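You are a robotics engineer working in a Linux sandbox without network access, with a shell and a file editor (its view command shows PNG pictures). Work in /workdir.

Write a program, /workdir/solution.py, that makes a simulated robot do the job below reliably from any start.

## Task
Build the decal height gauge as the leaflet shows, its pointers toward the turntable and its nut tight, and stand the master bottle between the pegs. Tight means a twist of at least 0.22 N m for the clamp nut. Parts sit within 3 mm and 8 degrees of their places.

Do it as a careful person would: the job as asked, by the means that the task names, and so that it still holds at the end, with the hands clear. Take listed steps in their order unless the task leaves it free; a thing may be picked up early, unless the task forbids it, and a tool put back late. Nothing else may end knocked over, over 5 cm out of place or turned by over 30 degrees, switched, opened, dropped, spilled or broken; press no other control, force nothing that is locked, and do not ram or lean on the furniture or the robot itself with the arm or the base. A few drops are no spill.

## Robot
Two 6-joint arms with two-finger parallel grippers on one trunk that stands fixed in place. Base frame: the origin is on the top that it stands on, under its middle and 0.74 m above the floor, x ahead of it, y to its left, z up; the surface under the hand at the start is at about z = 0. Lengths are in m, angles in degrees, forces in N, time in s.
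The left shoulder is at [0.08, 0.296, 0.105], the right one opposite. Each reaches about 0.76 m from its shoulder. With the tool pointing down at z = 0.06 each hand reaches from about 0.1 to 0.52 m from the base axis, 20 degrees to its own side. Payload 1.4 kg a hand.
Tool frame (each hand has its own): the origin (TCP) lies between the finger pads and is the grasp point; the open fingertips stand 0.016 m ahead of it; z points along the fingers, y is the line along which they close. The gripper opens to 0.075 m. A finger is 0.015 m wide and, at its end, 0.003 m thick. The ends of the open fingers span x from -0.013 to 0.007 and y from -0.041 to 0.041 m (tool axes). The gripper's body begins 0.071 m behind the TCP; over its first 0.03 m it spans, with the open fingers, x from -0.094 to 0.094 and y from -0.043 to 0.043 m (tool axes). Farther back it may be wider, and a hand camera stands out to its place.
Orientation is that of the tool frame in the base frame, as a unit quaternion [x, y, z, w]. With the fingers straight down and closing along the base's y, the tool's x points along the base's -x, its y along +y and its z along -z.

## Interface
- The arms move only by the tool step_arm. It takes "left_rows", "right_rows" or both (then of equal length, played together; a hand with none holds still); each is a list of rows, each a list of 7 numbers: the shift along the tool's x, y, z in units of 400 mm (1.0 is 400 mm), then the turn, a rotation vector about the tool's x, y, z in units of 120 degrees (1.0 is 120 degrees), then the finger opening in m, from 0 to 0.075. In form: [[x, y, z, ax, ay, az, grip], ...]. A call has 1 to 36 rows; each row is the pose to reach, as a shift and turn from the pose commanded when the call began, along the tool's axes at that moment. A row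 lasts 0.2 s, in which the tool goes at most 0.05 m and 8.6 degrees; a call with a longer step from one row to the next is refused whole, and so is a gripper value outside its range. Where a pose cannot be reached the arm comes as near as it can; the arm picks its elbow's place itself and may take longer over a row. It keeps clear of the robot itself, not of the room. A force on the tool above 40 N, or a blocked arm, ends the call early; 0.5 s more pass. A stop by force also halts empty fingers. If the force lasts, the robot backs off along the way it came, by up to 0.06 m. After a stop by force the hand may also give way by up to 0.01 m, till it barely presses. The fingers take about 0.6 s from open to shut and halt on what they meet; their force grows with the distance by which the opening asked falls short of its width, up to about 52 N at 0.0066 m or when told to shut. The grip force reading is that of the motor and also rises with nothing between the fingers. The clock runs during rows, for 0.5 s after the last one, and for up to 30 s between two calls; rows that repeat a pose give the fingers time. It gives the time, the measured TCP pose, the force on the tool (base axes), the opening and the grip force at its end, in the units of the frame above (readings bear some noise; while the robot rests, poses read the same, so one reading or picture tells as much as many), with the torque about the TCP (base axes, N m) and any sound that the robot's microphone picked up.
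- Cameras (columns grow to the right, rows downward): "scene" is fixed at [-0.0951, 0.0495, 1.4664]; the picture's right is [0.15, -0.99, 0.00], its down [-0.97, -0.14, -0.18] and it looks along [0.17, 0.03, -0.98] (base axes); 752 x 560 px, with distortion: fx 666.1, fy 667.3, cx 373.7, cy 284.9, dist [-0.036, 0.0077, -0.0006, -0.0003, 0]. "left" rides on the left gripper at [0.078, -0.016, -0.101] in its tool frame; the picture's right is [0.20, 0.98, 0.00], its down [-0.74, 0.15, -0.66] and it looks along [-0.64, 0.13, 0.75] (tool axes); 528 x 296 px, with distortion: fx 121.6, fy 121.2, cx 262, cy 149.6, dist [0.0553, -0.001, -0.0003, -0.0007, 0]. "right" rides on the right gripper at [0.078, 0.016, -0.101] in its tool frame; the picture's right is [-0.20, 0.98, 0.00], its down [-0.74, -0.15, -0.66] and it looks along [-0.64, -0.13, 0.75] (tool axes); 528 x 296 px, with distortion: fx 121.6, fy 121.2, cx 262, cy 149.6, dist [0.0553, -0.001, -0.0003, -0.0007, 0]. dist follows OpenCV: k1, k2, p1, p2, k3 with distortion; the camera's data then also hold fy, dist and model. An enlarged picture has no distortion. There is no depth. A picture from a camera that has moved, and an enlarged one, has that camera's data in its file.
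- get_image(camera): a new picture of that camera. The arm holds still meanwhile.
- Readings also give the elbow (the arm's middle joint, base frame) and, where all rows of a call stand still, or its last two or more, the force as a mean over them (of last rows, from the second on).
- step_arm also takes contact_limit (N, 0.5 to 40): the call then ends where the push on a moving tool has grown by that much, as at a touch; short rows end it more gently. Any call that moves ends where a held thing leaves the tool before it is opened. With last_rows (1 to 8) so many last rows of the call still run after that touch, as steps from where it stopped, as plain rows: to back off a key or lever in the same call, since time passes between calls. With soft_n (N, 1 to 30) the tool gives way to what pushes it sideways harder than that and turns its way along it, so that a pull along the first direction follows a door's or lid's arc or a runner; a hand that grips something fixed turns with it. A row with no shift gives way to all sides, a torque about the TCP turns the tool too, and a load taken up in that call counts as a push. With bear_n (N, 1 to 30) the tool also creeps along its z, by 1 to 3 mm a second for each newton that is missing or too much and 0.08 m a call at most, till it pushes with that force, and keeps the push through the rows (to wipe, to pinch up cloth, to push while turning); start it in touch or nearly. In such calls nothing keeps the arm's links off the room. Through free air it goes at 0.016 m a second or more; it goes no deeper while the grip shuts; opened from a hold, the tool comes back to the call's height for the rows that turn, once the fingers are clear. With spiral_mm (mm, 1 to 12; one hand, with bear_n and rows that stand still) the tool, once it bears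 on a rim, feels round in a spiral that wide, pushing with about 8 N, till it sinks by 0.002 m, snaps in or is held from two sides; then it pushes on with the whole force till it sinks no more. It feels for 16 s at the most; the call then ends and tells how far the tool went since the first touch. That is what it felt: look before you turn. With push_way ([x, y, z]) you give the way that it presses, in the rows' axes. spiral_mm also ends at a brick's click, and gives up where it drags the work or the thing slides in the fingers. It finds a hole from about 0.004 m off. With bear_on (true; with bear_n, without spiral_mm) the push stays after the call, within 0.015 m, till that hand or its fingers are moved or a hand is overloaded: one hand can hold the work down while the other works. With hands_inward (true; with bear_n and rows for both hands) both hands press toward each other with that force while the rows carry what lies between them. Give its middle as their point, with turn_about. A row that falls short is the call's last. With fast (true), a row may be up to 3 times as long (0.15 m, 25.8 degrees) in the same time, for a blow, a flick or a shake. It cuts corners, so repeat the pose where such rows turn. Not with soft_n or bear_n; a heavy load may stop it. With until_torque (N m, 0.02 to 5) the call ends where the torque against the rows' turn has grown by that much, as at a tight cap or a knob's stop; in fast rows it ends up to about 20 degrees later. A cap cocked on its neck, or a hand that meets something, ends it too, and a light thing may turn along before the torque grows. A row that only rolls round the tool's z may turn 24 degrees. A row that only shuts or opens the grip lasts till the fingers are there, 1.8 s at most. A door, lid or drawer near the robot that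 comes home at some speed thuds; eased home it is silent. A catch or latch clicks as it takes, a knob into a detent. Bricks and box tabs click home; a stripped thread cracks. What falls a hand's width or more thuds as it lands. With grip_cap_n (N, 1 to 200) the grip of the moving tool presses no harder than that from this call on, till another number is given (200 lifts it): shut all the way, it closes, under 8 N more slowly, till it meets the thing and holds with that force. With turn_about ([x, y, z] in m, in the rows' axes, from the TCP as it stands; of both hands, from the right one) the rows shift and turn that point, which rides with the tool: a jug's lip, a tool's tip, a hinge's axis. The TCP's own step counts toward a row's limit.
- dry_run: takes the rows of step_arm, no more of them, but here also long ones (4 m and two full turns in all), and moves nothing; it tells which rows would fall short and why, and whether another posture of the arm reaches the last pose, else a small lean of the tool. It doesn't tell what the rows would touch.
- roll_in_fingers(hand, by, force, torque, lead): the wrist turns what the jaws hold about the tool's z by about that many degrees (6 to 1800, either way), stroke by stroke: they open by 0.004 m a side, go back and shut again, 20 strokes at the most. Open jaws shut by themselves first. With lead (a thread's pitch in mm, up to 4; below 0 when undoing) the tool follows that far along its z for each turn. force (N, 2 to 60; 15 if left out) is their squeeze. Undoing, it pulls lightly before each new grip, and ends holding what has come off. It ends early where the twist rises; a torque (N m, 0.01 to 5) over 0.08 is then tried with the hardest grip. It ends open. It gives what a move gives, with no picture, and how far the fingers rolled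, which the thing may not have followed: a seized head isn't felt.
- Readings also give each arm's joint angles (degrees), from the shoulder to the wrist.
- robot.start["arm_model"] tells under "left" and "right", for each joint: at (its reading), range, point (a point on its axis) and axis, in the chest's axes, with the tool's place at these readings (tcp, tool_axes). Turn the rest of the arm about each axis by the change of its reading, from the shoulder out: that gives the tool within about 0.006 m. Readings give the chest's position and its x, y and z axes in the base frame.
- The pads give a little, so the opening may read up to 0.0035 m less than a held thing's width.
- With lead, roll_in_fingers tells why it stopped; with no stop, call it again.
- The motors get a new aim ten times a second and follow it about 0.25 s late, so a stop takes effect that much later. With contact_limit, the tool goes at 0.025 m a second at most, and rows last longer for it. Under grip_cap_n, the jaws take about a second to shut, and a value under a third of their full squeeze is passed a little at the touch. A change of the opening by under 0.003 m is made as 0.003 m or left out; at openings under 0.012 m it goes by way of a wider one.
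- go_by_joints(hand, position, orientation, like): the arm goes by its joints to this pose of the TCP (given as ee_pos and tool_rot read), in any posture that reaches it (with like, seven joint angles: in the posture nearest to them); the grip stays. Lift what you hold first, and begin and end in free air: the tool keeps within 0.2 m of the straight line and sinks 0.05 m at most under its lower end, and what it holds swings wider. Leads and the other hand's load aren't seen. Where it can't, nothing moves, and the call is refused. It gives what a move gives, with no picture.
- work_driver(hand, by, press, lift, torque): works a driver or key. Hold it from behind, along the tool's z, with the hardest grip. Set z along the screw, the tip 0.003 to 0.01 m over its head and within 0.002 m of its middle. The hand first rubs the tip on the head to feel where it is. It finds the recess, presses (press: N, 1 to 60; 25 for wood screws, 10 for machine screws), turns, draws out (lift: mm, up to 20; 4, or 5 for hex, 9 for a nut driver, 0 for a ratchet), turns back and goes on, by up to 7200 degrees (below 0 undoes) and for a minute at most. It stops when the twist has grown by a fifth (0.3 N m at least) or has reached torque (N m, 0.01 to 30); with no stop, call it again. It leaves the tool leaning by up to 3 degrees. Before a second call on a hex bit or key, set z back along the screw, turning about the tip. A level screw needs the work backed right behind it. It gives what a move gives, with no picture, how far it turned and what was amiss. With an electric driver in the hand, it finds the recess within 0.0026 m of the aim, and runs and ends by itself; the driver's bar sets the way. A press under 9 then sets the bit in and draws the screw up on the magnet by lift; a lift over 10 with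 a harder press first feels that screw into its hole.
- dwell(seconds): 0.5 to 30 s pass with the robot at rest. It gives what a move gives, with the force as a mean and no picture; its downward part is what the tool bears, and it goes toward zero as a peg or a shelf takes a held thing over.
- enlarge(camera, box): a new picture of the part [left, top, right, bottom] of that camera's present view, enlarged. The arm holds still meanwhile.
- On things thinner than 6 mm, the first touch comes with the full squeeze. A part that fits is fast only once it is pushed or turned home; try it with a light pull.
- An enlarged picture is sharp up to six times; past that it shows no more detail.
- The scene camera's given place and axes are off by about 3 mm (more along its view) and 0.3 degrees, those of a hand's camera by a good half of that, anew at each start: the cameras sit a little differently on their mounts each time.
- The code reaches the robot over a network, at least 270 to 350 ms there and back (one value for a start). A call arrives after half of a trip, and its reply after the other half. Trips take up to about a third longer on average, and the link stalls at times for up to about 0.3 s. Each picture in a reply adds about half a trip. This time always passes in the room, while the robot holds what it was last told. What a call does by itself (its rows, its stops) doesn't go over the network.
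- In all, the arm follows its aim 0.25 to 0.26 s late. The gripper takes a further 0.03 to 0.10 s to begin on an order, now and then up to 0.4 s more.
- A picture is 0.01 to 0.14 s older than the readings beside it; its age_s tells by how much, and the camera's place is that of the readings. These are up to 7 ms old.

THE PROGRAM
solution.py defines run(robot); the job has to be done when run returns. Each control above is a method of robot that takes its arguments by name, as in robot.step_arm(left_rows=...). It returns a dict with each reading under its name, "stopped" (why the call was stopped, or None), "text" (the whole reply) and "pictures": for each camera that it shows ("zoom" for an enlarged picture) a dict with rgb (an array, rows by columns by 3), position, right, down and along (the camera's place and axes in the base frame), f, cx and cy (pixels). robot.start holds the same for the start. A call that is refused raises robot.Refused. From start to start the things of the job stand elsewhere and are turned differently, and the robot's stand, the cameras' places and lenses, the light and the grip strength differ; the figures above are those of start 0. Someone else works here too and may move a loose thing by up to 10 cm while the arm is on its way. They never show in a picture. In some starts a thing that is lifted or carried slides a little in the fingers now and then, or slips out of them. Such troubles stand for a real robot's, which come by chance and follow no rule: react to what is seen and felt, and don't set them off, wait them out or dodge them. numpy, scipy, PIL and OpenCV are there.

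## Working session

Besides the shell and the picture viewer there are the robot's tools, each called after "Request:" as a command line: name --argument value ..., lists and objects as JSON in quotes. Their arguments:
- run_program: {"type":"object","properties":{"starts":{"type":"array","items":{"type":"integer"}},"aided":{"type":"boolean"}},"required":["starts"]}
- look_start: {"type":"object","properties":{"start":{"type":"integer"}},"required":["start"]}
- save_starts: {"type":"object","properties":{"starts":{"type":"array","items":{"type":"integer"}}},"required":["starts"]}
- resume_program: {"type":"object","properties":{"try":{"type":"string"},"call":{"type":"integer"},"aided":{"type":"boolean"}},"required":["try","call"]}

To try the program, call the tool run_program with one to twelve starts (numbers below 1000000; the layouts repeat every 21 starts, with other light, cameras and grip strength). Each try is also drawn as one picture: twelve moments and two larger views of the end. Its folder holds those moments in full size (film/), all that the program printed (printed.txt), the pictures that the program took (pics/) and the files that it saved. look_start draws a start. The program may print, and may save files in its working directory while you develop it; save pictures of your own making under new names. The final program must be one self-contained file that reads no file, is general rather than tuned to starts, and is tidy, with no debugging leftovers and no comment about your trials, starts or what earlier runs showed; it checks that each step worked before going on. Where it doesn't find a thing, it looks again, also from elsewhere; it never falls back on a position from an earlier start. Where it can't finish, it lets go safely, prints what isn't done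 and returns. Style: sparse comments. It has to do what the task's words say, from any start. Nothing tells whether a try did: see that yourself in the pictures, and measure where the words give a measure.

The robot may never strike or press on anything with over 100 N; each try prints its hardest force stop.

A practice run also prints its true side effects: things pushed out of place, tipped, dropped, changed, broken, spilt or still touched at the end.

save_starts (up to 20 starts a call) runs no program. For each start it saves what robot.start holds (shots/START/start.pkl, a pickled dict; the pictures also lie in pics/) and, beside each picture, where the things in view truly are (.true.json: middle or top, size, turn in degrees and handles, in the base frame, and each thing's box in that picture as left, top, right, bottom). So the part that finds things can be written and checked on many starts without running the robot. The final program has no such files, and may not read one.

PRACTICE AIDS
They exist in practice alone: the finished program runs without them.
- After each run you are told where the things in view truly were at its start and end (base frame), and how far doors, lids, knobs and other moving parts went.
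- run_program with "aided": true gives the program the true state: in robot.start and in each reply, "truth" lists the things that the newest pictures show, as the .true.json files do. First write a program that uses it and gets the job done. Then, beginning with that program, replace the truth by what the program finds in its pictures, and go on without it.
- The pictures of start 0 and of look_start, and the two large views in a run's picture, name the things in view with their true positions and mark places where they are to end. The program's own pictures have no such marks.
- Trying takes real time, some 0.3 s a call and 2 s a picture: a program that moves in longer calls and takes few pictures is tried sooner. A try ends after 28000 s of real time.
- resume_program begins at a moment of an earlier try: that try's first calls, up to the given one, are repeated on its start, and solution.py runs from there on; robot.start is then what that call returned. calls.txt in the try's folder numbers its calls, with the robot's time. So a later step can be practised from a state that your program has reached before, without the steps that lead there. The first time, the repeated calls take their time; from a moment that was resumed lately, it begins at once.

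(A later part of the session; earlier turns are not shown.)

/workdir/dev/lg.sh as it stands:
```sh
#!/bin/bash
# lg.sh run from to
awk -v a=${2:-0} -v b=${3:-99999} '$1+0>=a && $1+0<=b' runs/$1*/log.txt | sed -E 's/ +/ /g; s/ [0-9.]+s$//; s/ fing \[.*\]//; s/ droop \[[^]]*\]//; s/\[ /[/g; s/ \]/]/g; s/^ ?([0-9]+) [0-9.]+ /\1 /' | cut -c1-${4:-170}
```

```bash
cd /workdir; cat src/g_room.py src/h_plan.py
```

```text
from f_arm import *
# ---
class Room:
    """All that one arm must keep clear of."""
    MARGIN = 0.018

    def __init__(self, sight, arm, ceiling=0.0, alone=False, without=()):
        self.arm, self.ceiling, self.dice = arm, ceiling, sight.dice
        self.things = [(thing, thing.pose, thing.middle) for thing in sight.known() if thing not in (arm.load, *without)]
        self.walls = inv(sight.plate.pose)
        self.balls = np.vstack([POST, arm.other.hull(arm.other.frames)[:2 if alone else None]])
        self.margins = np.where(arm.ball_links == 5, 3 * MM, 9 * MM)

    def to_things(self, points, radii, lowered=0.0):
        least = np.minimum(points[..., 2] - radii - self.ceiling + lowered, 0.06)
        seen = apply(self.walls, points)
        least = np.minimum(least, np.minimum(BENCH[1, 0] - seen[..., 0], seen[..., 1] - BENCH[0, 1]) - radii - 0.006)
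        radii = np.broadcast_to(radii, least.shape)
        flat, low, high = points.reshape(-1, 3), points.min((0, 1)) - 0.1, points.max((0, 1)) + 0.1
        for thing, T, middle in self.things:
            size = thing.kind.shape.radius
            if (middle > low - size).all() and (middle < high + size).all():
                near = (np.square(flat - middle).sum(1).reshape(least.shape) < np.square(radii + size + 0.03))
                gaps = clearance(points[near], T, thing.kind.solids) - radii[near] - thing.vague
                least[near] = np.minimum(least[near], gaps)
        return least.min(1)

    @staticmethod
    def to_balls(points, radii, centres, sizes):
        square = np.square(points).sum(-1)[..., None] + np.square(centres).sum(-1)[..., None, :]
        square -= 2 * points @ np.swapaxes(centres, -1, -2)
        return (np.sqrt(np.maximum(square, 0)) - sizes - radii[:, None]).min((1, 2))

    def gaps(self, angles, gap, load=None, coarse=False):
        """For each posture the least room about the arm, its fingers at that gap and the points that they hold."""
        arm, link = self.arm, self.arm.ball_links
        frames = arm.root.pose @ links(angles)
        balls, radii = arm.balls(frames), arm.radii + self.margins
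        finger = FINGER_POINTS[::3 if coarse else 1] + np.broadcast_to(gap, len(angles))[:, None, None] * EY / 2
        held = [] if load is None else [np.broadcast_to(load, (len(angles), *load.shape))]
        tips = apply(frames[:, 5], np.hstack([finger, finger * [1, -1, 1], *held]))
        high = balls[:, link > 1], radii[link > 1]
        hand = np.hstack([balls[:, link > 3], tips[:, ::5]]), np.append(radii[link > 3], 0 * tips[0, ::5, 0] + 0.008)
        upper = balls[:, link == 1], radii[link == 1], self.ceiling
        return np.min([self.to_things(*high), self.to_things(*upper), self.to_things(tips, 0.0),
                       (clearance(balls[:, link == 5], np.eye(4), FEET) - arm.radii[link == 5]).min(1),
                       self.to_balls(*high, self.balls[:, :3], self.balls[:, 3]),
                       self.to_balls(*hand, self.balls[:, :3], self.balls[:, 3]),
                       self.to_balls(*hand, balls[:, link < 2], arm.radii[link < 2]),
                       self.to_balls(hand[0][:, 4:], hand[1][4:], balls[:, link == 2], arm.radii[link == 2]) + 0.02,
                       norm(frames[:, 4, :2, 3] - frames[:, 0, :2, 3]) - 0.07], 0)

    def to_body(self, angles):
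        """The room between the hand and the robot's body, which the robot itself keeps wide."""
        arm, body = self.arm, np.vstack([POST, MOUNTS])
        frames = arm.origin @ links(angles)
        fist, own = apply(frames[:, 5], FIST[:, :3]), arm.ball_links < 2
        return np.minimum(self.to_balls(fist, FIST[:, 3], body[:, :3], body[:, 3]),
                          self.to_balls(fist, FIST[:, 3], arm.balls(frames)[:, own], arm.radii[own]))

    def unease(self, angles):
        """The cost of postures: near their joints' ends, stretched, near the robot's body, or like ones that failed."""
        swing, elbow, yaw, roll = np.abs(angles[:, 0]), angles[:, 2], np.abs(angles[:, 4]), np.abs(angles[:, 5])
        return (0.15 * np.maximum(0, 10 - self.arm.leeway(angles) / DEG) + np.maximum(0, 0.6 - self.to_body(angles) / 0.014) ** 2
                + 0.5 * yaw + 0.25 * roll + 3 * np.minimum(elbow + 0.2, 0) ** 2 + np.maximum(swing - 1.7, 0)
                + sum(2.5 * np.exp(-norm(angles - failed) / 0.4) for failed in self.arm.shunned))

    def path(self, start, end, gap):
        """Corners of a free way between two postures, or None."""
        arm, dice = self.arm, self.dice
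        load = arm.load and apply(inv(arm.pose) @ arm.load.pose, arm.load.kind.shape.skin[::1 if arm.load.kind.height > 0.1 else 4])
        ends = np.array([start, end])
        tight, weights = self.gaps(ends, gap, load, True) - 0.002, np.array([0.35, 0.4, 0.35, 0.22, 0.17, 0.08])
        closest = min(self.to_body(ends).min() - 0.002, 0.008)
        if tight[1] < -0.007 - self.ceiling:
            return None

        def far(a, b):
            return norm((a - b) * weights)

        def free_part(a, b):
            """The postures on the straight way from a to b, up to the first that is too tight."""
            way = np.linspace(a, b, int(far(a, b) / 0.012) + 2)
            for first in range(1, len(way), 12):
                part = way[first:first + 12]
                need = np.minimum((tight + 0.12 * far(part[:, None], ends)).min(1), self.MARGIN)
                blocked = (self.gaps(part, gap, load, True) < need) | (self.to_body(part) < closest)
                if blocked.any():
                    return way[:first + blocked.argmax()]
            return way

        def free(a, b):
            return np.allclose(free_part(a, b)[-1], b)

        def grow(tree, aim):
            branch = tree[far(np.array([way[-1] for way in tree]), aim).argmin()]
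            way = free_part(branch[-1], aim)
            if len(way) > 2 or np.allclose(way[-1], aim):
                tree += [branch + [posture] for posture in way[:0:-8][::-1]]
                return tree[-1]
            return None

        def raised(angles, by):
            T = shift(z=by) @ links(angles)[5]
            for lean in np.arange(0, 70, 5) * DEG:
                higher = solve_joints(pose(rot(-lean * turns(2, angles[0])[:, 1]) @ T[:3, :3], T[:3, 3]))
                if arm.leeway(higher) > 2 * DEG:
                    return higher
            return angles

        def shortened(way):
            short = [way[0]]
            while len(way) > 1:
                way = way[next((k for k in range(len(way) - 1, 1, -1) if free(way[0], way[k])), 1):]
                short.append(way[0])
            return short

        if free(start, end):
            return [start, end]
        heights = links(ends)[:, 5, 2, 3] + arm.origin[2, 3]
        for level in (0.09, 0.13, 0.18, 0.25, 0.32, 0.4, 0.48):
            way = [start, *(raised(a, max(level - z, 0.02)) for a, z in zip(ends, heights)), end]
            if all(free(a, b) for a, b in zip(way, way[1:])):
                return shortened(way)
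        trees = [[start]], [[end]]
        for (tree, angles), by in itertools.product(zip(trees, ends), (0.03, 0.07, 0.12, 0.2, 0.3)):
            grow(tree, raised(angles, by))
        for k in range(5000):
            own, other = trees[k % 2], trees[1 - k % 2]
            near = own[dice.integers(len(own))][-1] if k % 3 else start + (end - start) * dice.uniform()
            aim = near + dice.normal(0, dice.uniform(0.2, 1.0), 6) * [0.6, 0.3, 0.8, 1, 1, 1]
            aim = np.clip(aim, arm.low + 5 * DEG, arm.high - 5 * DEG)
            branch = grow(own, aim)
            meeting = branch and grow(other, branch[-1])
            if meeting and np.allclose(meeting[-1], branch[-1]):
                return shortened((branch + meeting[-2::-1])[::-1 if k % 2 else 1])
        return None


class Station:
    """Where a part rests, on what, how far it must rise to come free, and whether it is threaded on the column."""

    def __init__(self, local, parent=None, depth=0.0, threaded=False):
        self.local, self.parent, self.depth, self.threaded = local, parent, depth, threaded

    def at(self, height):
        return (self.parent.pose if self.parent else np.eye(4)) @ shift(z=height) @ self.local

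    def height_of(self, T):
        return float((self.at(1) - self.at(0))[:3, 3] @ (T - self.at(0))[:3, 3])
from g_room import *
# ---
# Choosing how to take a part. A stance gives the tool in the part's frame, how far short of its station it must let
# go, how far it rises from there, and the slant at which it comes to a part that the closing jaws will turn.

Stance = namedtuple('Stance', 'cost tool short rise slant opening angles', defaults=[None] * 5)
Move = namedtuple('Move', 'cost arm grip pick place station')
Pull = namedtuple('Pull', 'cost arm tool way angles')
NO_MOVE = Move(math.inf, *[None] * 5)
TILTS = np.array([-57, -43, -32, -24, -12, 0, 10, 20, 28, 35, 42, 45, 47, 51, 54, 57, 61, 66, 78, 90, 102, 114, 122]) * DEG
SPARE = 0.005  # Between an open finger and its part.
FINGER_END = (FINGER_RINGS[:, :2].reshape(-1, 3) + [0.6, 0, 1]) * MM - PAD
FINGERTIP = np.array([0, 0, 0.0158])


def cheapest(moves):
    return min(moves, key=lambda move: move.cost, default=NO_MOVE)


def stands(T):
    return T[2, 2] > 0.9


def copies(kind, T, tool):
    """The turns about its axis that leave a part alike; of a lying round one, those that keep the jaws level."""
    if kind.folds or abs(T[2, 2]) > 0.9:
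        return spin(np.arange(kind.folds or 24) * 2 * math.pi / (kind.folds or 24))
    return spin(math.atan2(T[2, 1], T[2, 0]) - math.atan2(tool[1, 1], tool[0, 1]) + np.array([1, -1]) * math.pi / 2)


def grasps(kind, T):
    """Poses of the tool in the frame of a part that rests as at T, but for the part's symmetry; by grip and tilt."""
    found, up = {}, T[2, :3]
    for hold in kind.grips:
        for tilt in TILTS:
            height = max(hold.z, kind.floor + 2 * MM - (FINGER_END @ aimed(0, tilt)[2, :3]).min())
            tool = spin(hold.heading) @ shift(hold.ahead, 0, height) @ aimed(0, tilt) @ shift(*-PAD)
            if not stands(T):
                tools = [tool for tool in copies(kind, T, tool) @ tool if abs((T @ tool)[2, 1]) < 0.1]
                if not tools:
                    continue
                tool = min(tools, key=lambda tool: (T @ tool)[2, 2])
                sunk = T[2, 3] + (kind.shape.a @ up).min() + 2 * MM - apply(T @ tool, FINGER_END + PAD)[:, 2].min()
                tool = shift(*up * max(sunk, 0)) @ tool
            if height < kind.height + 4.5 * MM:
                found[hold, tilt] = tool
    return found


def slants(kind, rest, T, width):
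    """Turns of the tool: about its fingers for a slim round part that stands, else about the upright."""
    if kind.folds or not stands(rest):
        return [T[2, :3] * angle * DEG for angle in (-28, -14, 14, 28)]
    return [EZ * angle * DEG for angle in (-33, -20, 20, 33) if width * abs(angle) < 0.55 and T[2, 0] < -0.7]


def stances(room, kind, stations, tools, slanted=False):
    """For each station, and each grasp that works there, the best way to hold the tool."""
    arm, rows, best = room.arm, [], [{} for _ in stations]
    for n, station in enumerate(stations):
        rest = station.at(0)
        top, middle = apply(rest, kind.shape.a)[:, 2].max(), apply(rest, kind.shape.middle)
        for (hold, tilt), base in tools.items():
            for tool in copies(kind, rest, base) @ base:
                T, short = rest @ tool, 0.0
                if abs(T[2, 1]) > 0.1 or T[2, 2] > 0.1:
                    continue
                if station.threaded and T[2, 2] < -0.45:
                    palm = apply(tool, (0, 0, -0.059))
                    headroom = palm[2] + (palm[:2] @ tool[:2, 2] + 0.004 * abs(T[2, 0])) / T[2, 2] - 0.008
                    short = max(0.0, station.depth - headroom)
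                rise = max(station.depth + 0.02, top + 0.012 - T[2, 3] - ((FINGER_END + PAD) @ T[2, :3]).min())
                lever = norm((T[:3, :3] @ PAD + T[:3, 3] - middle)[:2])
                cost = short / 0.03 + 1.2 * (T[2, 0] + 0.15) ** 2 + 1.5 * hold.awkward + 400 * lever ** 2
                cost += 0.4 * kind.weight * (1 - T[2, 2] ** 2)
                for turn in [0 * EZ] + (slants(kind, rest, T, hold.width) if slanted else []):
                    slant = shift(*PAD) @ pose(rot(turn)) @ shift(*-PAD) if turn.any() else np.eye(4)
                    opening = hold.width + 2 * SPARE + 0.022 * norm(turn)
                    rows.append((n, (hold, tilt), T @ slant, Stance(cost + 7 * norm(turn), tool, short, rise, slant, opening)))
    if not rows:
        return best
    heights = np.array([np.linspace(row[3].short, row[3].rise, 3) for row in rows])
    angles = arm.solve(shift(z=heights) @ np.array([row[2] for row in rows])[:, None])
    ok = np.flatnonzero((arm.leeway(angles).min(1) > 2.5 * DEG) & (np.abs(angles[:, :, 4]) < 70 * DEG).all(1))
    for part in np.array_split(ok, len(ok) // 100 + 1) if len(ok) else ():
        postures = angles[part].reshape(-1, 6)
        gaps = room.gaps(postures, np.repeat([rows[i][3].opening for i in part], 3)).reshape(-1, 3).min(1)
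        costs = room.unease(postures).reshape(-1, 3).max(1) + 0.7 * np.maximum(0, 2 - gaps / MM)
        for i, cost in zip(part[gaps > 0.6 * MM], costs[gaps > 0.6 * MM]):
            n, key, T, stance = rows[i]
            stance = stance._replace(cost=stance.cost + cost, angles=angles[i, 0])
            best[n][key] = cheapest([stance, best[n].get(key, stance)])
    return best


def best_move(arm, picks, places, station):
    return cheapest(Move(picks[key].cost + places[key].cost, arm, key[0], picks[key], places[key], station) for key in places)


def free_stations(sight, room, thing, rest, aside=False):
    """Free places on the bench for a part, in several turns: where both arms reach, or out of their ways."""
    kind, dice = thing.kind, np.random.default_rng(2)
    points = ground((0.25, 0), (0.4, 0.8), 0.03, 0.03).reshape(-1, 3)
    points = points[sight.on_bench(points, 0.06)]
    roots = np.array([arm.origin[:3, 3] for arm in sight.arms])
    reach = norm((points[:, None] - roots)[..., :2])
    rank = reach.max(1) + dice.uniform(0, 0.15, len(points))
    if aside:
        goals = [other.middle for other in sight.known() if other is sight.plate or other.name in ORDER and other is not thing]
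        ways = np.vstack([np.linspace(root, goal, 15) for root in roots for goal in goals if norm(goal - root) < 0.76])
        rank = -np.minimum(norm((points[:, None] - ways)[..., :2]).min(1), 0.2) + dice.uniform(0, 0.03, len(points))
    handy = (reach.min(1) > 0.2) & (reach.min(1) < 0.55) & (norm(points[:, :2]) > 0.14)
    points = points[handy][np.argsort(rank[handy])]
    stations, centred = [], shift(*-apply(rest, kind.shape.middle) * [1, 1, 0]) @ rest
    folds = kind.folds if stands(rest) else 1
    yaws = np.arange(0, 360 / folds, 30) * DEG if folds else [0.0]
    for yaw in yaws:
        T = shift(points[:, 0], points[:, 1]) @ spin(yaw) @ centred
        outline = apply(T, kind.shape.skin[::8]) * [1, 1, 0] + [0, 0, 0.006]
        free = (room.to_things(outline, 0.0, 1.0) > 0.02) & sight.on_bench(outline, 0.03).all(1)
        stations += [Station(U) for U in T[free][:max(5, 24 // len(yaws))]]
    return stations


class Planner:
    """Plans for one part, as if certain others were out of the way."""

    def __init__(self, sight, thing, source, without=()):
        self.sight, self.thing, self.source = sight, thing, source
        self.tools = grasps(thing.kind, source.at(0))
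        self.rooms = [Room(sight, arm, alone=True, without=without) for arm in sight.arms]
        self.rooms_after = [Room(sight, arm, alone=True, without=(thing, *without)) for arm in sight.arms]

    def picks(self, slanted):
        found = [stances(room, self.thing.kind, [self.source], self.tools, slanted)[0] for room in self.rooms]
        return [{key: stance for key, stance in picks.items() if not stance.short} for picks in found]

    def moves(self, picks, stations, tools):
        """For each station the best move that starts with one of each arm's picks."""
        places = [stances(room, self.thing.kind, stations, {key: tools[key] for key in pick})
                  for room, pick in zip(self.rooms_after, picks)]
        return [cheapest(best_move(arm, pick, place[n], station) for arm, pick, place in zip(self.sight.arms, picks, places))
                for n, station in enumerate(stations)]

    def move_toward(self, target, slanted):
        """A move to the target, or to a free place from which the part can get there."""
        kind, picks = self.thing.kind, self.picks(slanted)
        best = self.moves(picks, [target], self.tools)[0]
        for rest in kind.rests[:1 if stands(self.source.at(0)) else 2]:
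            if best.cost > 8 and any(picks):
                stations, tools = free_stations(self.sight, self.rooms_after[0], self.thing, rest), grasps(kind, rest)
                ends = [stances(room, kind, [target], tools)[0] for room in self.rooms_after]
                for first, second in zip(self.moves(picks, stations, self.tools), self.moves(ends, stations, tools)):
                    best = cheapest([best, first._replace(cost=first.cost + second.cost + 2)])
        return best

    def move_aside(self):
        stations = free_stations(self.sight, self.rooms_after[0], self.thing, np.eye(4), True)
        moves = self.moves(self.picks(False), stations, self.tools)
        return cheapest(move._replace(cost=move.cost + 0.1 * n) for n, move in enumerate(moves))

    def pulls(self, room):
        """Ways to draw a flat part nearer by a fingertip in its hole; the hand lies on its side to reach so far."""
        arm, kind, rest = room.arm, self.thing.kind, self.source.at(0)
        out = rest[:2, 3] - arm.origin[:2, 3]
        if not (stands(rest) and kind.height < 1.3 * kind.grips[0].width and norm(out) > 0.5) or self.source.depth:
            return
        bearing, hole = math.atan2(out[1], out[0]), apply(rest, (0, 0, kind.height - 4 * MM))
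        outline = apply(rest, kind.shape.skin[::4]) + [0, 0, 0.004]
        for length, swerve in itertools.product((0.1, 0.065, 0.03), (0, -25, 25, -50, 50)):
            way = -length * turns(2, bearing + swerve * DEG)[:, 0]
            steps = np.vstack([0.025 * EZ, np.linspace(0 * way, way, 5), way + 0.025 * EZ])
            if room.to_things(outline + steps[2:6, None], 0.0, 1.0).min() < 2 * MM:
                continue
            for tilt, heading, roll in itertools.product((35, 42, 48, 53, 57), (0, -15, 15, -30, 30), (-90, 90)):
                T = shift(*hole) @ aimed(bearing + heading * DEG, tilt * DEG) @ spin(roll * DEG) @ shift(*-FINGERTIP)
                angles = arm.solve(shift(*steps.T) @ T)
                if arm.leeway(angles).min() > 2.5 * DEG and room.gaps(angles, 0.0, None, True).min() > 1.5 * MM:
                    cost = room.unease(angles).max() + tilt / 20 + abs(swerve) / 30 + 12 - 40 * length
                    yield Pull(cost, arm, shift(*-rest[:3, 3]) @ T, way, angles[1])

    def plan(self, target):
        """The next step that brings the part nearer to its target."""
        best = self.move_toward(target, False)
        if best.cost > 10 and not self.source.depth:
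            best = cheapest([best, self.move_toward(target, True)])
        if best.cost > 14:
            best = cheapest([best, *(pull for room in self.rooms_after for pull in self.pulls(room))])
        return best
```

```bash
cd /workdir; cat src/i_job.py src/e_sight.py
```

```text
from h_plan import *
# ---
LARGEST_FIRST = ['plate', 'leaflet', 'bottle', 'rack', 'holder', *STACK[1::2], *STACK[::2], 'bush', 'cross', 'nut',
                 'bearing', 'washer', *PEGS, 'column']


class Explorer(Sight):
    """Moves the arms about to see things."""

    def __init__(self, robot):
        super().__init__(robot, Arm)
        self.arms[0].other, self.arms[1].other = self.arms[::-1]

    def missing(self):
        return [self.things[name] for name in LARGEST_FIRST if not self.things[name].known]

    def room(self, arm):
        """An arm's room; whatever has not been found may stand anywhere."""
        return Room(self, arm, max((thing.kind.height for thing in self.missing() if thing.name != 'holder'), default=0))

    def travel(self, arm, angles, grip=None):
        gap = arm.gap if grip is None else max(arm.gap, grip)
        corners = self.room(arm).path(arm.angles, angles, gap) if arm.leeway(angles) > -DEG else None
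        if corners is None:
            raise Trouble(f'no free way for the {arm.hand} arm')
        if not arm.follow([np.linspace(a, b, 25) for a, b in zip(corners, corners[1:])], grip):
            raise Trouble(f'the {arm.hand} arm was stopped on its way')
        if not arm.sure:
            arm.take_aim()

    def raise_hand(self, arm, height):
        """Takes a hand straight up, leaning it only as far as its wrist needs to."""
        T, side, lean, path = links(arm.aim)[5], turns(2, arm.aim[0])[:, 1], 0.0, [arm.aim]
        for z in np.linspace(T[2, 3], max(T[2, 3], height - arm.origin[2, 3]), 11)[1:]:
            while lean < 1.5:
                q = solve_joints(pose(rot(-lean * side) @ T[:3, :3], (*T[:2, 3], z)))
                if q[3] < max(84 * DEG, arm.aim[3] + 1e-3):
                    path.append(q)
                    break
                lean += 0.5 * DEG
        arm.play(paced(np.array(path), 0.7))
        arm.take_aim()

    def bench_cells(self):
        cells = apply(self.plate.pose, ground(BENCH.mean(0), (BENCH[1] - BENCH[0]) / 2 - 0.015, 0.03, 0.015).reshape(-1, 3))
        reach = np.array([norm(cells - arm.origin[:3, 3]) for arm in self.arms]).min(0)
        cells = cells[(reach < 0.75) & (reach > 0.11) & (norm(cells) > 0.06)]
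        for thing in self.known():
            if thing.name in ('leaflet', 'bottle'):
                cells = cells[clearance(cells, thing.pose, thing.kind.solids) > 0.005]
        return cells

    def in_sight(self, view, points):
        X = apply(inv(view.camera.pose), points)
        seen = view.shows(X) & (norm(X) < 1.7 * MM * view.f * (1 if view.camera is self.scene else 0.9))
        screens = self.screens(view)
        screens.radii = screens.radii + 0.012
        seen[seen] = ~screens.hide(X[seen])
        return seen

    def viewpoint(self, room, points, hand_worth):
        """Free postures that leave most of the points open to the scene camera, or show them to the hand's."""
        arm, eye = room.arm, self.scene.pose[:3, 3]
        tries = self.dice.uniform(*np.array([(-110, -28, -45, 15, -35, -100), (110, 30, 30, 82, 35, 100)]) * DEG, (500, 6))
        if not hand_worth:
            tries[:, 4:] = 0
        tries = tries[room.gaps(tries, OPEN, None, True) > 0.028][:120]
        frames = arm.root.pose @ links(tries)
        X, big = points - eye, arm.radii > 0.018
        fixed = Screens([(thing.kind.shape, shift(*-eye) @ thing.pose) for thing in self.known() if thing.kind.height > 0.1],
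                        room.balls[:, :3] - eye, room.balls[:, 3])
        clear, worth = ~fixed.hide(X), []
        for F, balls, angles in zip(frames, arm.balls(frames), tries):
            gain = 1.0 * (clear & ~Screens.crossed(X, balls[big] - eye, arm.radii[big] + 0.02).any(1))
            Y = apply(inv(F[5] @ arm.camera.local), points)
            behind_hand = (np.abs(Y[:, 0]) < 0.7 * Y[:, 2]) & (Y[:, 1] > 0)
            shown = (np.abs(Y[:, :2]) < Y[:, 2:] * [1.4, 0.85]).all(1) & (norm(Y) < 0.5) & ~behind_hand
            crowding = max(0.0, 0.3 - F[5, 1, 3] * arm.side) + max(0.0, 0.25 - norm(F[5, :3, 3] - self.plate.middle))
            worth.append(np.maximum(gain, hand_worth * shown).mean() - 0.02 * abs(angles[0]) - crowding * (not hand_worth))
        return tries[np.argsort(worth)[::-1][:4]]

    def go_to_any(self, arm, postures):
        for angles in postures:
            try:
                self.travel(arm, angles)
                return True
            except Trouble:
                continue
        return False

    def inspect(self, camera, lying):
        view = self.panorama(camera)
        self.track_all(view)
        if camera.bench is None:
            self.learn_bench(view)
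        for thing in self.missing() if camera.bench is not None else ():
            if self.plate.known or thing is self.plate:
                strict = not self.things['leaflet'].known and thing.kind.colour in ('white', 'steel')
                if not strict:
                    self.find(view, thing, lying)
        return view

    def get_ready(self):
        """Finds the plate, and with it the bench, while the hands come up to where nothing stands."""
        self.inspect(self.scene, 0)
        for arm in self.arms:
            if not self.plate.known:
                self.inspect(arm.camera, 0)
            self.raise_hand(arm, 0.31)
        self.inspect(self.scene, 0)
        for swing, roll in itertools.product((0, 35, -35), (100, 0, -100)):
            for arm in self.arms:
                if not self.plate.known:
                    posture = np.array([swing * arm.side, -22, -10, 80, 0, roll * arm.side]) * DEG
                    arm.follow([np.linspace(arm.angles, posture, 20)], contact_limit=12)
                    self.inspect(arm.camera, 0)
            if not self.plate.known:
                self.inspect(self.scene, 0)
        if not self.plate.known:
            raise Defeat('the base plate is nowhere to be seen')

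    def calibrate(self):
        """Shows the known things to each hand's camera, as the arms stand some degrees off their readings."""
        for turn in range(2):
            for arm in self.arms:
                points = [thing.middle for thing in self.known()] + list(apply(self.plate.pose, self.plate.kind.shape.skin[::16]))
                self.go_to_any(arm, self.viewpoint(self.room(arm), np.array(points), 10.0))
                self.inspect(arm.camera, 0)
                self.park(arm)

    def survey(self, wanted):
        """Looks from ever new places until the wanted things are found."""
        cells = self.bench_cells()
        unseen = np.ones(len(cells), bool)
        for turn in range(7):
            if all(thing.known for thing in wanted):
                break
            if unseen.mean() < 0.02:
                unseen[:] = True
            for arm in self.arms:
                self.go_to_any(arm, self.viewpoint(self.room(arm), cells[unseen], 0.5 if turn < 2 else 2.0))
            for camera in (self.scene, *(arm.camera for arm in self.arms)):
                if self.missing():
                    view = self.inspect(camera, 0.62 if turn < 1 else 0.52)
                    unseen &= ~self.in_sight(view, cells) | (turn > 1 and camera is self.scene)

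    def park(self, arm, postures=()):
        """Takes an arm out of the scene camera's way and out of that of the other arm in these postures."""
        room = self.room(arm)
        for angles in postures:
            if np.isfinite(angles).all():
                room.balls = np.vstack([room.balls, arm.other.hull(arm.other.root.pose @ links(angles))])
        clear = room.gaps(arm.angles[None], OPEN, None, True)[0] > 0.02
        if arm.parked and clear:
            return
        points = [thing.middle + [0, 0, 0.03] for thing in self.known() if thing.name in ORDER and not thing.placed]
        points += list(apply(self.plate.pose, [(x, 0, z) for x in (-0.07, 0.04) for z in (0.04, 0.1, 0.16, 0.22)]))
        arm.parked = self.go_to_any(arm, self.viewpoint(room, np.array(points), 0))
        if len(postures) and not (arm.parked or clear):
            raise Trouble(f'the {arm.hand} arm cannot get out of the way')

    def glance(self, camera, point, radius):
        """A picture of all within the radius of a point."""
        X = apply(inv(camera.pose), point)
        zoom = camera.size[1] / camera.focal[1] / 2 * max(X[2], 0) ** 2 / norm(X) / radius
        return self.photo(camera, camera.box(point, np.clip(zoom, 1.25, 6)))

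    def look(self, arm, focus, point, radius):
        view = self.glance(arm.camera, point, radius)
        if not arm.load:
            self.track_fingers(view, arm)
        return self.track_all(view, focus)

    def look_for(self, thing, near):
        """Searches about a place for a thing that is not where it was."""
        thing.known, point = False, np.array([*near[:2], 0.02])
        for camera in (self.scene, *(arm.camera for arm in self.arms)):
            X = apply(inv(camera.pose), point)
            if camera is self.scene or norm(X) < min(0.45, 1.6 * X[2]):
                view = self.glance(camera, point, 0.13 + thing.kind.shape.radius)
                self.track_all(view)
                if camera.bench is None:
                    self.learn_bench(view)
                if camera.bench is not None and self.find(view, thing, 0.6, near[:2], 0.14):
                    return

    def catch_up(self):
        """Finds the things again that the last pictures have missed; tells whether any had moved."""
        missed = [(thing, thing.middle) for thing in self.known() if thing.misses]
        for thing, place in missed:
            self.look_for(thing, place)
        return any(not thing.known or norm(thing.middle - place) > 0.008 for thing, place in missed)
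from d_model import *
# ---
STACK = [f'{colour} {part}' for colour in SPACERS for part in ('spacer', 'pointer')]
PEGS = [f'peg {k + 1}' for k in range(4)]
ORDER = ['bush', 'bearing', 'cross', *PEGS, 'column', *STACK, 'washer', 'nut', 'bottle']
FIXTURES = ['plate', 'leaflet', 'rack', 'holder']
SEEN = 0.42
BENCH = np.array([(-0.6, -0.44), (0.61, 0.37)])  # Its top, seen from the plate that is screwed to it.


Sighting = namedtuple('Sighting', 'score pose fit')


class Sight:
    """Finds things in pictures and keeps track of them."""

    def __init__(self, robot, make_arm):
        self.robot, self.belief, self.dice = robot, Belief(), np.random.default_rng(0)
        self.arms = [make_arm(self.belief, hand, robot) for hand in SIDE]
        self.scene = Camera(self.belief, 'scene', None, robot.start['pictures']['scene'], np.eye(4),
                            spread((3, 3, 6), 0.3))
        self.things = {name: Thing(self.belief, name, name.rstrip(' 1234')) for name in FIXTURES + ORDER}
        self.plate = self.things['plate']

    def known(self):
        return [thing for thing in self.things.values() if thing.known]

    def screens(self, view, but=None, posed=None):
        shapes = [(thing.kind.shape, thing.pose) for thing in self.known() if thing is not but and not thing.misses]
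        balls = [POST]
        for arm in self.arms:
            own = arm.camera is view.camera
            shapes += [pair for pair in arm.finger_poses() if pair[0] is not but or not own] + [(PALM, arm.pose)] * own
            balls.append(np.c_[arm.balls(arm.frames), arm.radii][(arm.ball_links < 5) | (not own)])
        balls, eye = np.concatenate(balls), inv(view.camera.pose)
        return Screens([(shape, eye @ T) for shape, T in shapes], apply(eye, balls[:, :3]), balls[:, 3])

    def photo(self, camera, box):
        picture = self.robot.enlarge(camera=camera.name, box=[float(edge) for edge in box])['pictures']['zoom']
        return View(camera, picture['rgb'], picture['f'], (picture['cx'], picture['cy']))

    def panorama(self, camera):
        tile = camera.size / 2.6
        corners = [(camera.size - tile) * [i, j] / 2 for j in range(3) for i in range(3)]
        return stitch([self.photo(camera, [*corner, *corner + tile]) for corner in corners])

    def expect(self, view, shape, T, S):
        """How the corrections move a shape in the view, and the covariance of what a fit of it will find."""
        eye, S_eye = view.camera.locate()
        A, T = screw(inv(T)) @ (S - S_eye), inv(eye) @ T
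        ray = apply(T, shape.middle)
        pixel = norm(ray) / view.f
        flaw = (0.25 * pixel + 0.18 * MM) / shape.radius
        noise = np.diag(np.square(spread(0.08 + 0.15 * pixel / MM, 0.05 + 1.3 * flaw / DEG)))
        noise[:3, :3] += np.outer(*[ray @ T[:3, :3] * (flaw + 0.0005)] * 2)
        about = screw(pose(p=shape.middle))
        return A, A @ self.belief.P @ A.T + about @ noise @ about.T

    @staticmethod
    def measure(view, shape, T, C, screens):
        T = inv(view.camera.pose) @ T
        sway = 3 * math.sqrt(np.trace(C[:3, :3])) + 3 * shape.radius * math.sqrt(np.trace(C[3:, 3:]))
        return fit(view.part(apply(T, shape.middle), 1.3 * shape.radius + sway), shape, T, C, screens)

    def track(self, view, thing, nudged=False):
        """Corrects the belief by what the view shows of a thing. True if seen, False if it should be and is not."""
        shape, (T, S) = thing.kind.shape, thing.locate()
        X = apply(inv(view.camera.pose) @ T, shape.skin)
        if not view.shows(X).any() or shape.radius * view.f / norm(X.mean(0)) < 9:
            return None
        screens, (A, C) = self.screens(view, thing), self.expect(view, shape, T, S)
        found = self.measure(view, shape, T, C, screens)
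        if nudged and found:
            wide = C + (A[:, thing.part] * np.square(thing.play)) @ A[:, thing.part].T
            other = self.measure(view, shape, T, wide, screens)
            if other and other.score > max(found.score - 0.01, SEEN) and evidence(other, wide) > evidence(other, C) + 2:
                thing.loosen(thing.play)
                found, C = other, wide
        view.cache[thing.name] = found
        if found is None or (found.share < 0.25 and found.count < 50):
            return None
        if found.score < SEEN:
            return False if found.share > 0.7 and found.score < 0.3 else None
        if thing.name == 'leaflet':
            C = C + np.diag(np.square(spread(3, 1)))
        self.belief.update(A, C, found)
        thing.misses = 0
        return True

    def track_fingers(self, view, arm):
        for shape, T in arm.finger_poses():
            A, C = self.expect(view, shape, T, arm.fingers.locate()[1])
            C += np.diag(np.square(spread((0.3, 0.5, 0.3), 0.4)))
            found = self.measure(view, shape, T, C, self.screens(view, shape))
            view.cache[shape] = found
            if found and found.score > 0.3:
                self.belief.update(A, C, found)

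    def register(self, view, arm):
        """Corrects an arm whose camera is degrees off, too far for single things to be tracked."""
        view, (eye, S) = view.shrunk(view.f / 240), view.camera.locate()
        things = [thing for thing in self.known() if not thing.misses and thing is not arm.load]
        poses = inv(eye) @ np.array([thing.pose for thing in things])
        patches = Patches(view, [(Outline(view, thing.kind.shape, T, self.screens(view, thing)), T)
                                 for thing, T in zip(things, poses)])
        if len(patches.X) < 3:
            return
        A = screw(inv(eye)) @ (self.plate.locate()[1] - S)
        C = A @ self.belief.P @ A.T
        wide = C + (A[:, arm.zeros] * np.square(arm.ZEROS)) @ A[:, arm.zeros].T
        (motion, score), (other, wide_score) = patches.best(C, self.dice), patches.best(wide, self.dice)
        gains = np.bincount(patches.owners, patches.scores(other) - patches.scores(motion), len(things))
        gains = np.minimum(gains, [99 if thing.name in ('plate', 'rack', 'holder') else 2.5 for thing in things])
        if min(wide_score - score, gains.sum()) > 6:
            self.belief.loosen(arm.zeros, arm.ZEROS)
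            motion, C = other, wide
        if np.trace(C[3:, 3:]) > DEG ** 2:
            self.belief.update(A, C, Fit(motion, patches.information, patches.information @ motion, 1, 1, 1))

    def track_all(self, view, focus=()):
        """Tracks all that the view shows; tells for each thing in focus whether it was seen."""
        if view.camera.parent and view.f < 2.9 * view.camera.focal[0] and self.plate.known:
            self.register(view, view.camera.parent)
        for thing in sorted(self.known(), key=lambda thing: (thing is not self.plate, -thing.kind.shape.radius)):
            if thing not in focus and not thing.misses and self.track(view, thing) is False:
                telling = view.camera is self.scene or norm(thing.middle - view.camera.pose[:3, 3]) < 0.2
                thing.misses = int(telling and thing.name in ORDER and thing.parent is None)
        return [self.track(view, thing, True) for thing in focus]

    def on_bench(self, points, border=0.0):
        if not self.plate.known:
            return np.ones(points.shape[:-1], bool)
        xy = apply(inv(self.plate.pose), points)[..., :2]
        return ((xy > BENCH[0] + border) & (xy < BENCH[1] - border)).all(-1)

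    def learn_bench(self, view):
        """Takes the commonest colour of the top ahead of the robot as the camera's colour of the bench."""
        points = ground((0.28, 0), (0.26, 0.5), 0.015, 0).reshape(-1, 3)
        X = apply(inv(view.camera.pose), points[self.on_bench(points, 0.03)])
        X = X[view.shows(X)]
        X = X[~self.screens(view).hide(X)] if len(X) else X
        if len(X) > 150:
            logs = view.logs_at(X[None])[0]
            tints = logs[:, ::2] - logs[:, 1:2]
            alike = norm(tints[::8, None] - tints) < 0.03
            greenish = (tints[::8] < 0.02).all(1) & (logs[::8, 1] > np.percentile(logs[:, 1], 90) - 0.7)
            view.camera.bench = np.median(logs[alike[(alike.sum(1) * greenish).argmax()]], 0)

    def floor_under(self, thing, rest, point):
        """The height at which a thing rests that stands or lies there; the rack has holes for the pegs."""
        for name, height in (('rack', 3 * MM if thing.name in PEGS and rest[2, 2] > 0.9 else 14 * MM), ('plate', 12 * MM)):
            under = self.things[name]
            if under.known and clearance(point * [1, 1, 0] + [0, 0, MM], under.pose, under.kind.solids) < 0:
                return height
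        return 0.0

    def crowded(self, thing, T):
        """Whether the thing would stand within another one."""
        points = apply(T, thing.kind.shape.skin)
        return any((clearance(points, other.pose, other.kind.solids) < -2.5 * MM).mean() > 0.12 for other in self.known()
                   if other is not thing and not other.misses and (other.name, thing.kind) != ('rack', KINDS['peg']))

    def seeds(self, view, thing, height, screens, near, reach):
        """Places at that height where a patch of the thing's colour shows."""
        size = thing.kind.spot_size
        points = ground(near, (reach + size,) * 2, size / 5, height)
        X = apply(inv(view.camera.pose), points)
        image = likeness(view.logs_at(X) - view.camera.bench, thing.kind.colour) * view.shows(X)
        image = cv2.GaussianBlur(image, (0, 0), 2.8)
        beside = [np.roll(image, (round(11 * math.cos(a)), round(11 * math.sin(a))), (0, 1)) for a in np.arange(8) * math.pi / 4]
        patches = image - np.sort(beside, 0)[-3]
        peaks = (patches > 0.1) & (patches >= cv2.dilate(patches, np.ones((9, 9))))
        points, X, patches = points[peaks], X[peaks], patches[peaks]
        free = self.on_bench(points, -0.01 - 0.2 * height) & (size * view.f > 7 * norm(X))
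        free[free] = ~screens.hide(X[free])
        for other in self.known():
            if other is not thing and other.name in ORDER and not other.misses:
                free &= clearance(points, other.pose, other.kind.solids) > 0
        return points[free][np.argsort(-patches[free])]

    def guesses(self, view, thing, rest, screens, near, reach):
        kind, eye = thing.kind, view.camera.pose
        middle = apply(rest, kind.spot if rest[2, 2] > 0.9 else kind.shape.middle)
        folds = kind.folds if abs(rest[2, 2]) > 0.9 else 1
        corners = apply(rest, kind.shape.a) - middle
        span = norm(corners[:, :2]).max()
        for point in self.seeds(view, thing, middle[2], screens, near, reach)[:8 if folds == 1 else 24]:
            X, slack = apply(inv(eye), point), max(0.6 * kind.spot_size, min(0.6 * span, 0.05))
            part = view.part(X, 1.1 * norm(corners).max() + slack, 400)
            scale = part.f / norm(X)
            count = math.ceil(min(span * scale * 1.2, 90) / folds) if folds else 1
            tries = []
            for yaw in np.arange(count) / count * 2 * math.pi / max(folds, 1):
                stand = spin(yaw) @ shift(*-middle) @ rest
                score, moved_by = slide_fit(part, kind, inv(eye) @ shift(*point) @ stand, int(slack * scale + 4))
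                tries.append((score, yaw, tuple(moved_by), stand))
            for score, yaw, moved_by, stand in sorted(tries, reverse=True)[:2]:
                ray = eye[:3, :3] @ part.rays(part.pixels(X) + moved_by)
                height = middle[2] + self.floor_under(thing, rest, point)
                yield score, shift(*eye[:3, 3] + ray * (height - eye[2, 3]) / ray[2]) @ stand

    def judge(self, view, thing, T, screens, stuck=False):
        """How well a thing at about that pose explains the view, that pose, and its fit."""
        shape, (eye, S) = thing.kind.shape, view.camera.locate()
        middle, skew = apply(T, shape.middle), math.sqrt(np.trace(S[3:] @ self.belief.P @ S[3:].T) / 3)
        C = np.diag(np.square(spread((1, 1, 2), 5) if stuck else spread((3, 3, 0.1), (skew / DEG, skew / DEG, 5))))
        C[:3, :3] += np.outer(*[skew * (middle - eye[:3, 3])] * 2)
        about = screw(inv(T) @ shift(*middle))
        part = view.part(apply(inv(eye), middle), 1.3 * shape.radius + 0.012, 500)
        found = fit(part, shape, inv(eye) @ T, about @ C @ about.T, screens)
        if found is None or found.share < 0.4 or sum(norm(middle - place) < 0.015 for place in thing.refuted) > 1:
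            return Sighting(0.0, T, found)
        fitted = T @ twist(found.motion)
        skin = facing(shape, inv(eye) @ fitted)
        skin = skin[view.shows(skin) & ~screens.hide(skin)]
        if len(skin) < 8 or (self.crowded(thing, fitted) and not stuck) or not self.on_bench(middle, -0.01):
            return Sighting(0.0, T, found)
        colour = likeness(view.logs_at(skin[None]) - view.camera.bench, thing.kind.colour).mean()
        return Sighting(found.score * min(1.0, 0.4 + colour) * min(1.0, 0.45 + 0.65 * found.share) * (colour > 0.25), T, found)

    def search(self, view, thing, rests, near=(0.2, 0), reach=0.85):
        screens = self.screens(view, thing)
        guesses = [guess for rest in rests for guess in self.guesses(view, thing, rest, screens, near, reach)]
        judged = [self.judge(view, thing, T, screens) for score, T in sorted(guesses, key=lambda pair: -pair[0])[:6]]
        return max(judged, key=lambda sighting: sighting.score, default=Sighting(0.0, None, None))

    def settle(self, thing, T, mm):
        """Takes a thing as resting loose at that pose, to within so many millimetres."""
        tilt = 0.15 if abs(T[2, 2]) > 0.99 else 1.0
        yaw = mm / 2 if thing.kind.folds or abs(T[2, 2]) < 0.9 else 0
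        thing.attach(None, T, spread((mm, mm, 0.3 + tilt / 2), (tilt, tilt, yaw)), apply(T, thing.kind.shape.middle))
        thing.known, thing.placed, thing.misses, thing.play = True, False, 0, spread((4, 4, 1), (0, 0, 6 * bool(yaw)))

    def find(self, view, thing, lying, near=(0.2, 0), reach=0.85):
        """Searches a view for a thing and takes it in."""
        best = self.search(view, thing, thing.kind.rests[:1], near, reach)
        if lying and best.score < 0.6 and thing.kind.rests[1:]:
            other = self.search(view, thing, thing.kind.rests[1:], near, reach)
            best = other if other.score > max(best.score + 0.08, lying) else best
        if thing is self.plate and best.score:
            other = self.judge(view, thing, best.pose @ spin(math.pi), self.screens(view, thing))
            worse, best = sorted([best, other], key=lambda sighting: sighting.score)
            if best.score < worse.score + 0.06:
                return False
        if best.score < 0.48:
            return False
        self.settle(thing, best.pose, 30)
        self.belief.update(*self.expect(view, thing.kind.shape, *thing.locate()), best.fit)
        return True


def ground(near, reach, cell, height):
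    return np.stack(np.meshgrid(*[c + np.arange(-r, r, cell) for c, r in zip(near, reach)], [height]), -1)[:, :, 0]
```

```bash
cd /workdir; cat dev/w.py dev/ck.py; dev/lg.sh 033_start1043 0 99999 | grep -E '\*\*|!!' | head -40; ls runs/033_start1043
```

```text
import os, pickle, glob, time, traceback, types
STOP = None
KN = {'bronze bush': 'bush', 'thrust bearing': 'bearing', 'turntable cross': 'cross', 'centring peg': 'peg', 'square column': 'column',
      'thick washer': 'washer', 'clamp nut': 'nut', 'master bottle': 'bottle'}
np.set_printoptions(precision=1, suppress=True, linewidth=200)


class Spy:
    k = 0

    def __init__(self, robot):
        self.r, self.start, self.Refused, self.n, self.t, self.truth = robot, robot.start, robot.Refused, 0, robot.start['time_s'], None

    def __getattr__(self, name):
        def call(**kw):
            self.n += 1
            r = getattr(self.r, name)(**kw)
            self.t = r.get('time_s', self.t)
            if r.get('pictures'): self.truth = r.get('truth'); self.k += 1
            odd = [l for l in r['text'].split('\n') if 'sound' in l.lower() or 'reach' in l or 'heard' in l]
            if r.get('stopped') or odd: LOG('  !!', name, r.get('stopped'), odd)
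            return r
        return call


def LOG(*a):
    with open('log.txt', 'a') as f: print(f'{SPY.n:4d} {SPY.t:6.1f}', *a, file=f)


_print = print
def print(*a, **k):
    _print(*a, **k)
    if not k: LOG('** ', *a)


def overlay(W, view):
    im = np.ascontiguousarray(view.rgb[..., ::-1]); eye = inv(view.camera.pose)
    for t in W.known():
        f = view.cache.get(t.name)
        if f is None: continue
        o = Outline(view, t.kind.shape, eye @ t.pose, W.screens(view, t))
        for p in view.pixels(apply(eye @ t.pose, o.P))[::2]:
            cv2.circle(im, tuple(np.round(p * 16).astype(int).tolist()), 6, (0, 255, 255) if f.score >= SEEN else (0, 0, 255), -1, cv2.LINE_AA, 4)
    return im


class Dev(Fitter):
    def twist_on(self, arm):
        r = arm.reply; n = inv(self.home.at(0)) @ arm.pose @ shift(*PAD); tw = Fitter.twist_on(arm)
        LOG(f'  nut h {self.home.height_of(self.things["nut"].pose) * 1000:.2f} pad', n[:3, 3] * 1000, f'yaw {math.atan2(n[1, 1], n[0, 1]) / DEG:.1f} gap {arm.gap * 1000:.1f} tw {tw:.2f}')
        return tw

    def clamp(self):
        self.save('clamp'); LOG('== clamp'); super().clamp()

    def frames(self):
        out = {'scene': self.scene, **self.things}
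        for a in self.arms: out.update({a.hand + 'root': a.root, a.hand + 'cam': a.camera, a.hand + 'fing': a.fingers, a.hand: a})
        return out

    def save(self, tag):
        F = self.frames(); names = {id(v): k for k, v in F.items()}; st = {}
        for k, f in F.items():
            d = {n: v for n, v in vars(f).items() if n not in ('belief', 'robot', 'other', 'kind', 'cached', 'camera', 'fingers', 'root', 'reply')}
            for n in ('parent', 'load'):
                if d.get(n) is not None: d[n] = names[id(d[n])]
            st[k] = d
        start = {k: v for k, v in self.first.items() if k != 'pictures'}
        start['pictures'] = {k: {**p, 'rgb': p['rgb'].shape} for k, p in self.first['pictures'].items()}
        pickle.dump(dict(st=st, tight=self.tight, x=self.belief.x, P=self.belief.P.astype(np.float64), start=start, n=SPY.n), open(f'ck_{SPY.n:04d}_{tag.replace(" ", "_")}.pkl', 'wb'))

    def restore(self, ck):
        self.tight = ck.get('tight', False); F = self.frames(); self.belief.x, self.belief.P = ck['x'], ck['P']
        for k, d in ck['st'].items():
            for n, v in d.items():
                if n in ('low', 'high', 'ball_links', 'ball_places', 'radii'): continue
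                setattr(F[k], n, F[v] if n in ('parent', 'load') and v is not None else v)

    def true_pose(self, thing):
        best = None
        for t in SPY.truth or ():
            if KN.get(t['name'], t['name']) == thing.name.rstrip(' 1234'):
                yaw = t['yaw'] * DEG; p = np.array([*t['centre'][:2], t['foot_top_z'][0]])
                if 'pointer' in thing.name: yaw += np.pi; p[:2] -= 0.0245 * np.array([np.cos(yaw), np.sin(yaw)])
                if thing.name == 'cross': yaw += np.pi / 4
                if best is None or norm(p - thing.pose[:3, 3]) < norm(best[0] - thing.pose[:3, 3]): best = p, yaw, t['tilt']
        return best

    def track_all(self, view, focus=()):
        t0 = time.process_time(); out = super().track_all(view, focus); txt = []
        for t in self.known():
            f = view.cache.get(t.name)
            if f is not None and (t in focus or t is self.plate or (f.score < SEEN and f.share > 0.5)):
                tp = self.true_pose(t); e = ''
                if tp is not None and t in focus: e = f' e={(t.pose[:3, 3] - tp[0]) * 1000}' + (f'y{wrap(yaw_of(t.pose) - tp[1], 2 * np.pi / t.kind.folds) / DEG:.1f}' if t.kind.folds else '') + f't{tp[2]:.0f}'
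                txt.append(f'{t.name} {f.score:.2f}/{f.share:.1f}{e}')
        fs = [view.cache[s].score for s in FINGERS.values() if view.cache.get(s)]
        LOG(f'    see {view.camera.name} z{view.f / view.camera.focal[0]:.1f}', '; '.join(txt), f'fing {np.round(fs, 2).tolist()}' if fs else '', f'{time.process_time() - t0:.1f}s')
        with open('views.pkl', 'ab') as f: pickle.dump(dict(n=SPY.n, k=SPY.k, cam=view.camera.name, f=view.f, centre=view.centre, eye=view.camera.pose, poses={t.name: t.pose for t in self.known()}, truth=SPY.truth, arms=[(a.fingers.pose, a.gap) for a in self.arms]), f)
        os.makedirs('ov', exist_ok=True); cv2.imwrite(f'ov/{SPY.n:04d}.jpg', overlay(self, view), [1, 88])
        return out

    def find(self, view, thing, *a):
        ok = super().find(view, thing, *a)
        if ok: LOG('    found', thing.name, thing.pose[:3, 3] * 1000, f'up {thing.pose[2, 2]:.1f}')
        return ok

    def fit_part(self, thing):
        self.save(thing.name); LOG('==', thing.name)
        if thing.name == STOP: raise Trouble('dev stop')
        return super().fit_part(thing)

    def pick(self, thing, move):
        LOG(f' pick {thing.name} {move.arm.hand} grip {thing.kind.grips.index(move.grip)} tilt {math.acos(-(thing.pose @ move.pick.tool)[2, 2]) / DEG:.0f} slant {norm(rotvec(move.pick.slant[:3, :3])) / DEG:.0f} cost {move.cost:.1f} short {move.place.short * 1000:.0f}', 'relay' * (move.station.parent is None))
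        return super().pick(thing, move)

    def draw_near(self, thing, pull):
        LOG(f' pull {thing.name} {pull.arm.hand} cost {pull.cost:.1f}', pull.way * 1000); return super().draw_near(thing, pull)

    def next_step(self, thing):
        t0 = time.process_time()
        try: return super().next_step(thing)
        finally: LOG(f'  planned in {time.process_time() - t0:.1f}s')

    def take_hold(self, arm, thing, stance):
        super().take_hold(arm, thing, stance); d = thing.local @ stance.tool
        LOG(f'  held gap {arm.gap * 1000:.1f} off', (apply(d, PAD) - PAD) * 1000, rotvec(d[:3, :3]) / DEG)

    def sink(self, arm, station, turn, height):
        m = inv(station.at(0) @ turn) @ arm.load.pose; ok = super().sink(arm, station, turn, height); n = inv(station.at(0) @ turn) @ arm.load.pose
        LOG(f'  sink to {height * 1000:.1f}: from', m[:3, 3] * 1000, rotvec(m[:3, :3]) / DEG, 'got', n[:3, 3] * 1000, rotvec(n[:3, :3]) / DEG, ok, 'F', arm.reply[arm.hand + '_force'])
        return ok

    def travel(self, arm, angles, grip=None):
        t0 = time.process_time()
        super().travel(arm, angles, grip); LOG(f'  travel {arm.hand}', arm.q / DEG, f'{time.process_time() - t0:.1f}s')


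_glide = Arm.glide
def glide(self, T, speed=0.035, free=True):
    ok = _glide(self, T, speed, free); d = inv(T) @ self.pose
    if free or not self.load: LOG('   glide err', (self.pose - T)[:3, 3] * 1000, f'{norm(rotvec(d[:3, :3])) / DEG:.1f} pay {self.payload:.1f} droop', self.droop / DEG, 'F', self.reply[self.hand + '_force'])
    return ok
Arm.glide = glide


_play = Arm.play
def play(self, aims, grip=None, **o):
    q0, a0 = self.q.copy(), self.aim.copy(); ok = _play(self, aims, grip, **o)
    with open('moves.pkl', 'ab') as f: pickle.dump(dict(n=SPY.n, hand=self.hand, q0=q0, a0=a0, aims=np.array(aims), q=self.q, pay=self.payload, held=bool(self.load), ok=ok, F=self.reply[self.hand + '_force'], M=self.reply[self.hand + '_ft_torque']), f)
    return ok
Arm.play = play
def run(robot):
    global SPY
    SPY = Spy(robot); ck = None
    if os.path.exists('/workdir/resume.txt') and robot.start['time_s'] > 0:
        ck = pickle.load(open(glob.glob('/workdir/runs/' + open('/workdir/resume.txt').read().strip())[0], 'rb'))
        for p in ck['start']['pictures'].values(): p['rgb'] = np.zeros(p['rgb'], np.uint8)
        SPY.start, SPY.n = ck['start'], ck['n']
    W = Dev(SPY); W.first = SPY.start
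    if ck:
        W.restore(ck)
        for a in W.arms: a.sure = False; a.droop = np.array([0, 0.2, 0.2, 0, 0, 0]) * DEG
    try:
        W.build(); print('DONE')
    except Exception as e:
        LOG(traceback.format_exc()); print(repr(e))
    W.save('end')
    W.stand_back()
import sys, os, glob, pickle, importlib.util
import numpy as np
spec = importlib.util.spec_from_file_location('sol', '/workdir/solution.py'); S = importlib.util.module_from_spec(spec); spec.loader.exec_module(S)
globals().update({k: v for k, v in vars(S).items() if not k.startswith('__') and k != 'print'})
class Fake:
    class Refused(Exception): pass
def load(pat):
    ck = pickle.load(open(sorted(glob.glob('/workdir/runs/' + pat))[-1], 'rb'))
    for p in ck['start']['pictures'].values(): p['rgb'] = np.zeros(p['rgb'], np.uint8)
    r = Fake(); r.start = ck['start']; W = S.Dev(r); W.restore(ck); return W
def nearest(W, arm, n=6):
    b = arm.balls(arm.frames); out = []
    for t in W.known():
        if t is arm.load: continue
        g = clearance(b, t.pose, t.kind.solids) - arm.radii
        for i in np.argsort(g)[:3]: out.append((round(g[i] * 1000, 1), t.name, int(arm.ball_links[i]), (arm.ball_places[i] * 1000).round().tolist(), arm.radii[i]))
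    return sorted(out)[:n]
217 ** no hand can take the peg 2 to its seat
220 ** no hand can take the peg 2 to its seat
223 ** no hand can take the peg 2 to its seat
226 ** no hand can take the peg 2 to its seat
229 ** no hand can take the peg 2 to its seat
232 ** no hand can take the peg 2 to its seat
235 ** no hand can take the peg 2 to its seat
238 ** no hand can take the peg 2 to its seat
241 ** no hand can take the peg 2 to its seat
244 ** no hand can take the peg 2 to its seat
247 ** no hand can take the peg 2 to its seat
250 ** no hand can take the peg 2 to its seat
253 ** no hand can take the peg 2 to its seat
256 ** no hand can take the peg 2 to its seat
259 ** no hand can take the peg 2 to its seat
259 ** Defeat('the peg 2 could not be fitted')
calls.txt
ck_0066_bush.pkl
ck_0108_bearing.pkl
ck_0134_cross.pkl
ck_0156_peg_1.pkl
ck_0178_peg_2.pkl
ck_0259_end.pkl
film
film.png
log.txt
moves.pkl
ov
pics
printed.txt
solution.py
views.pkl
```

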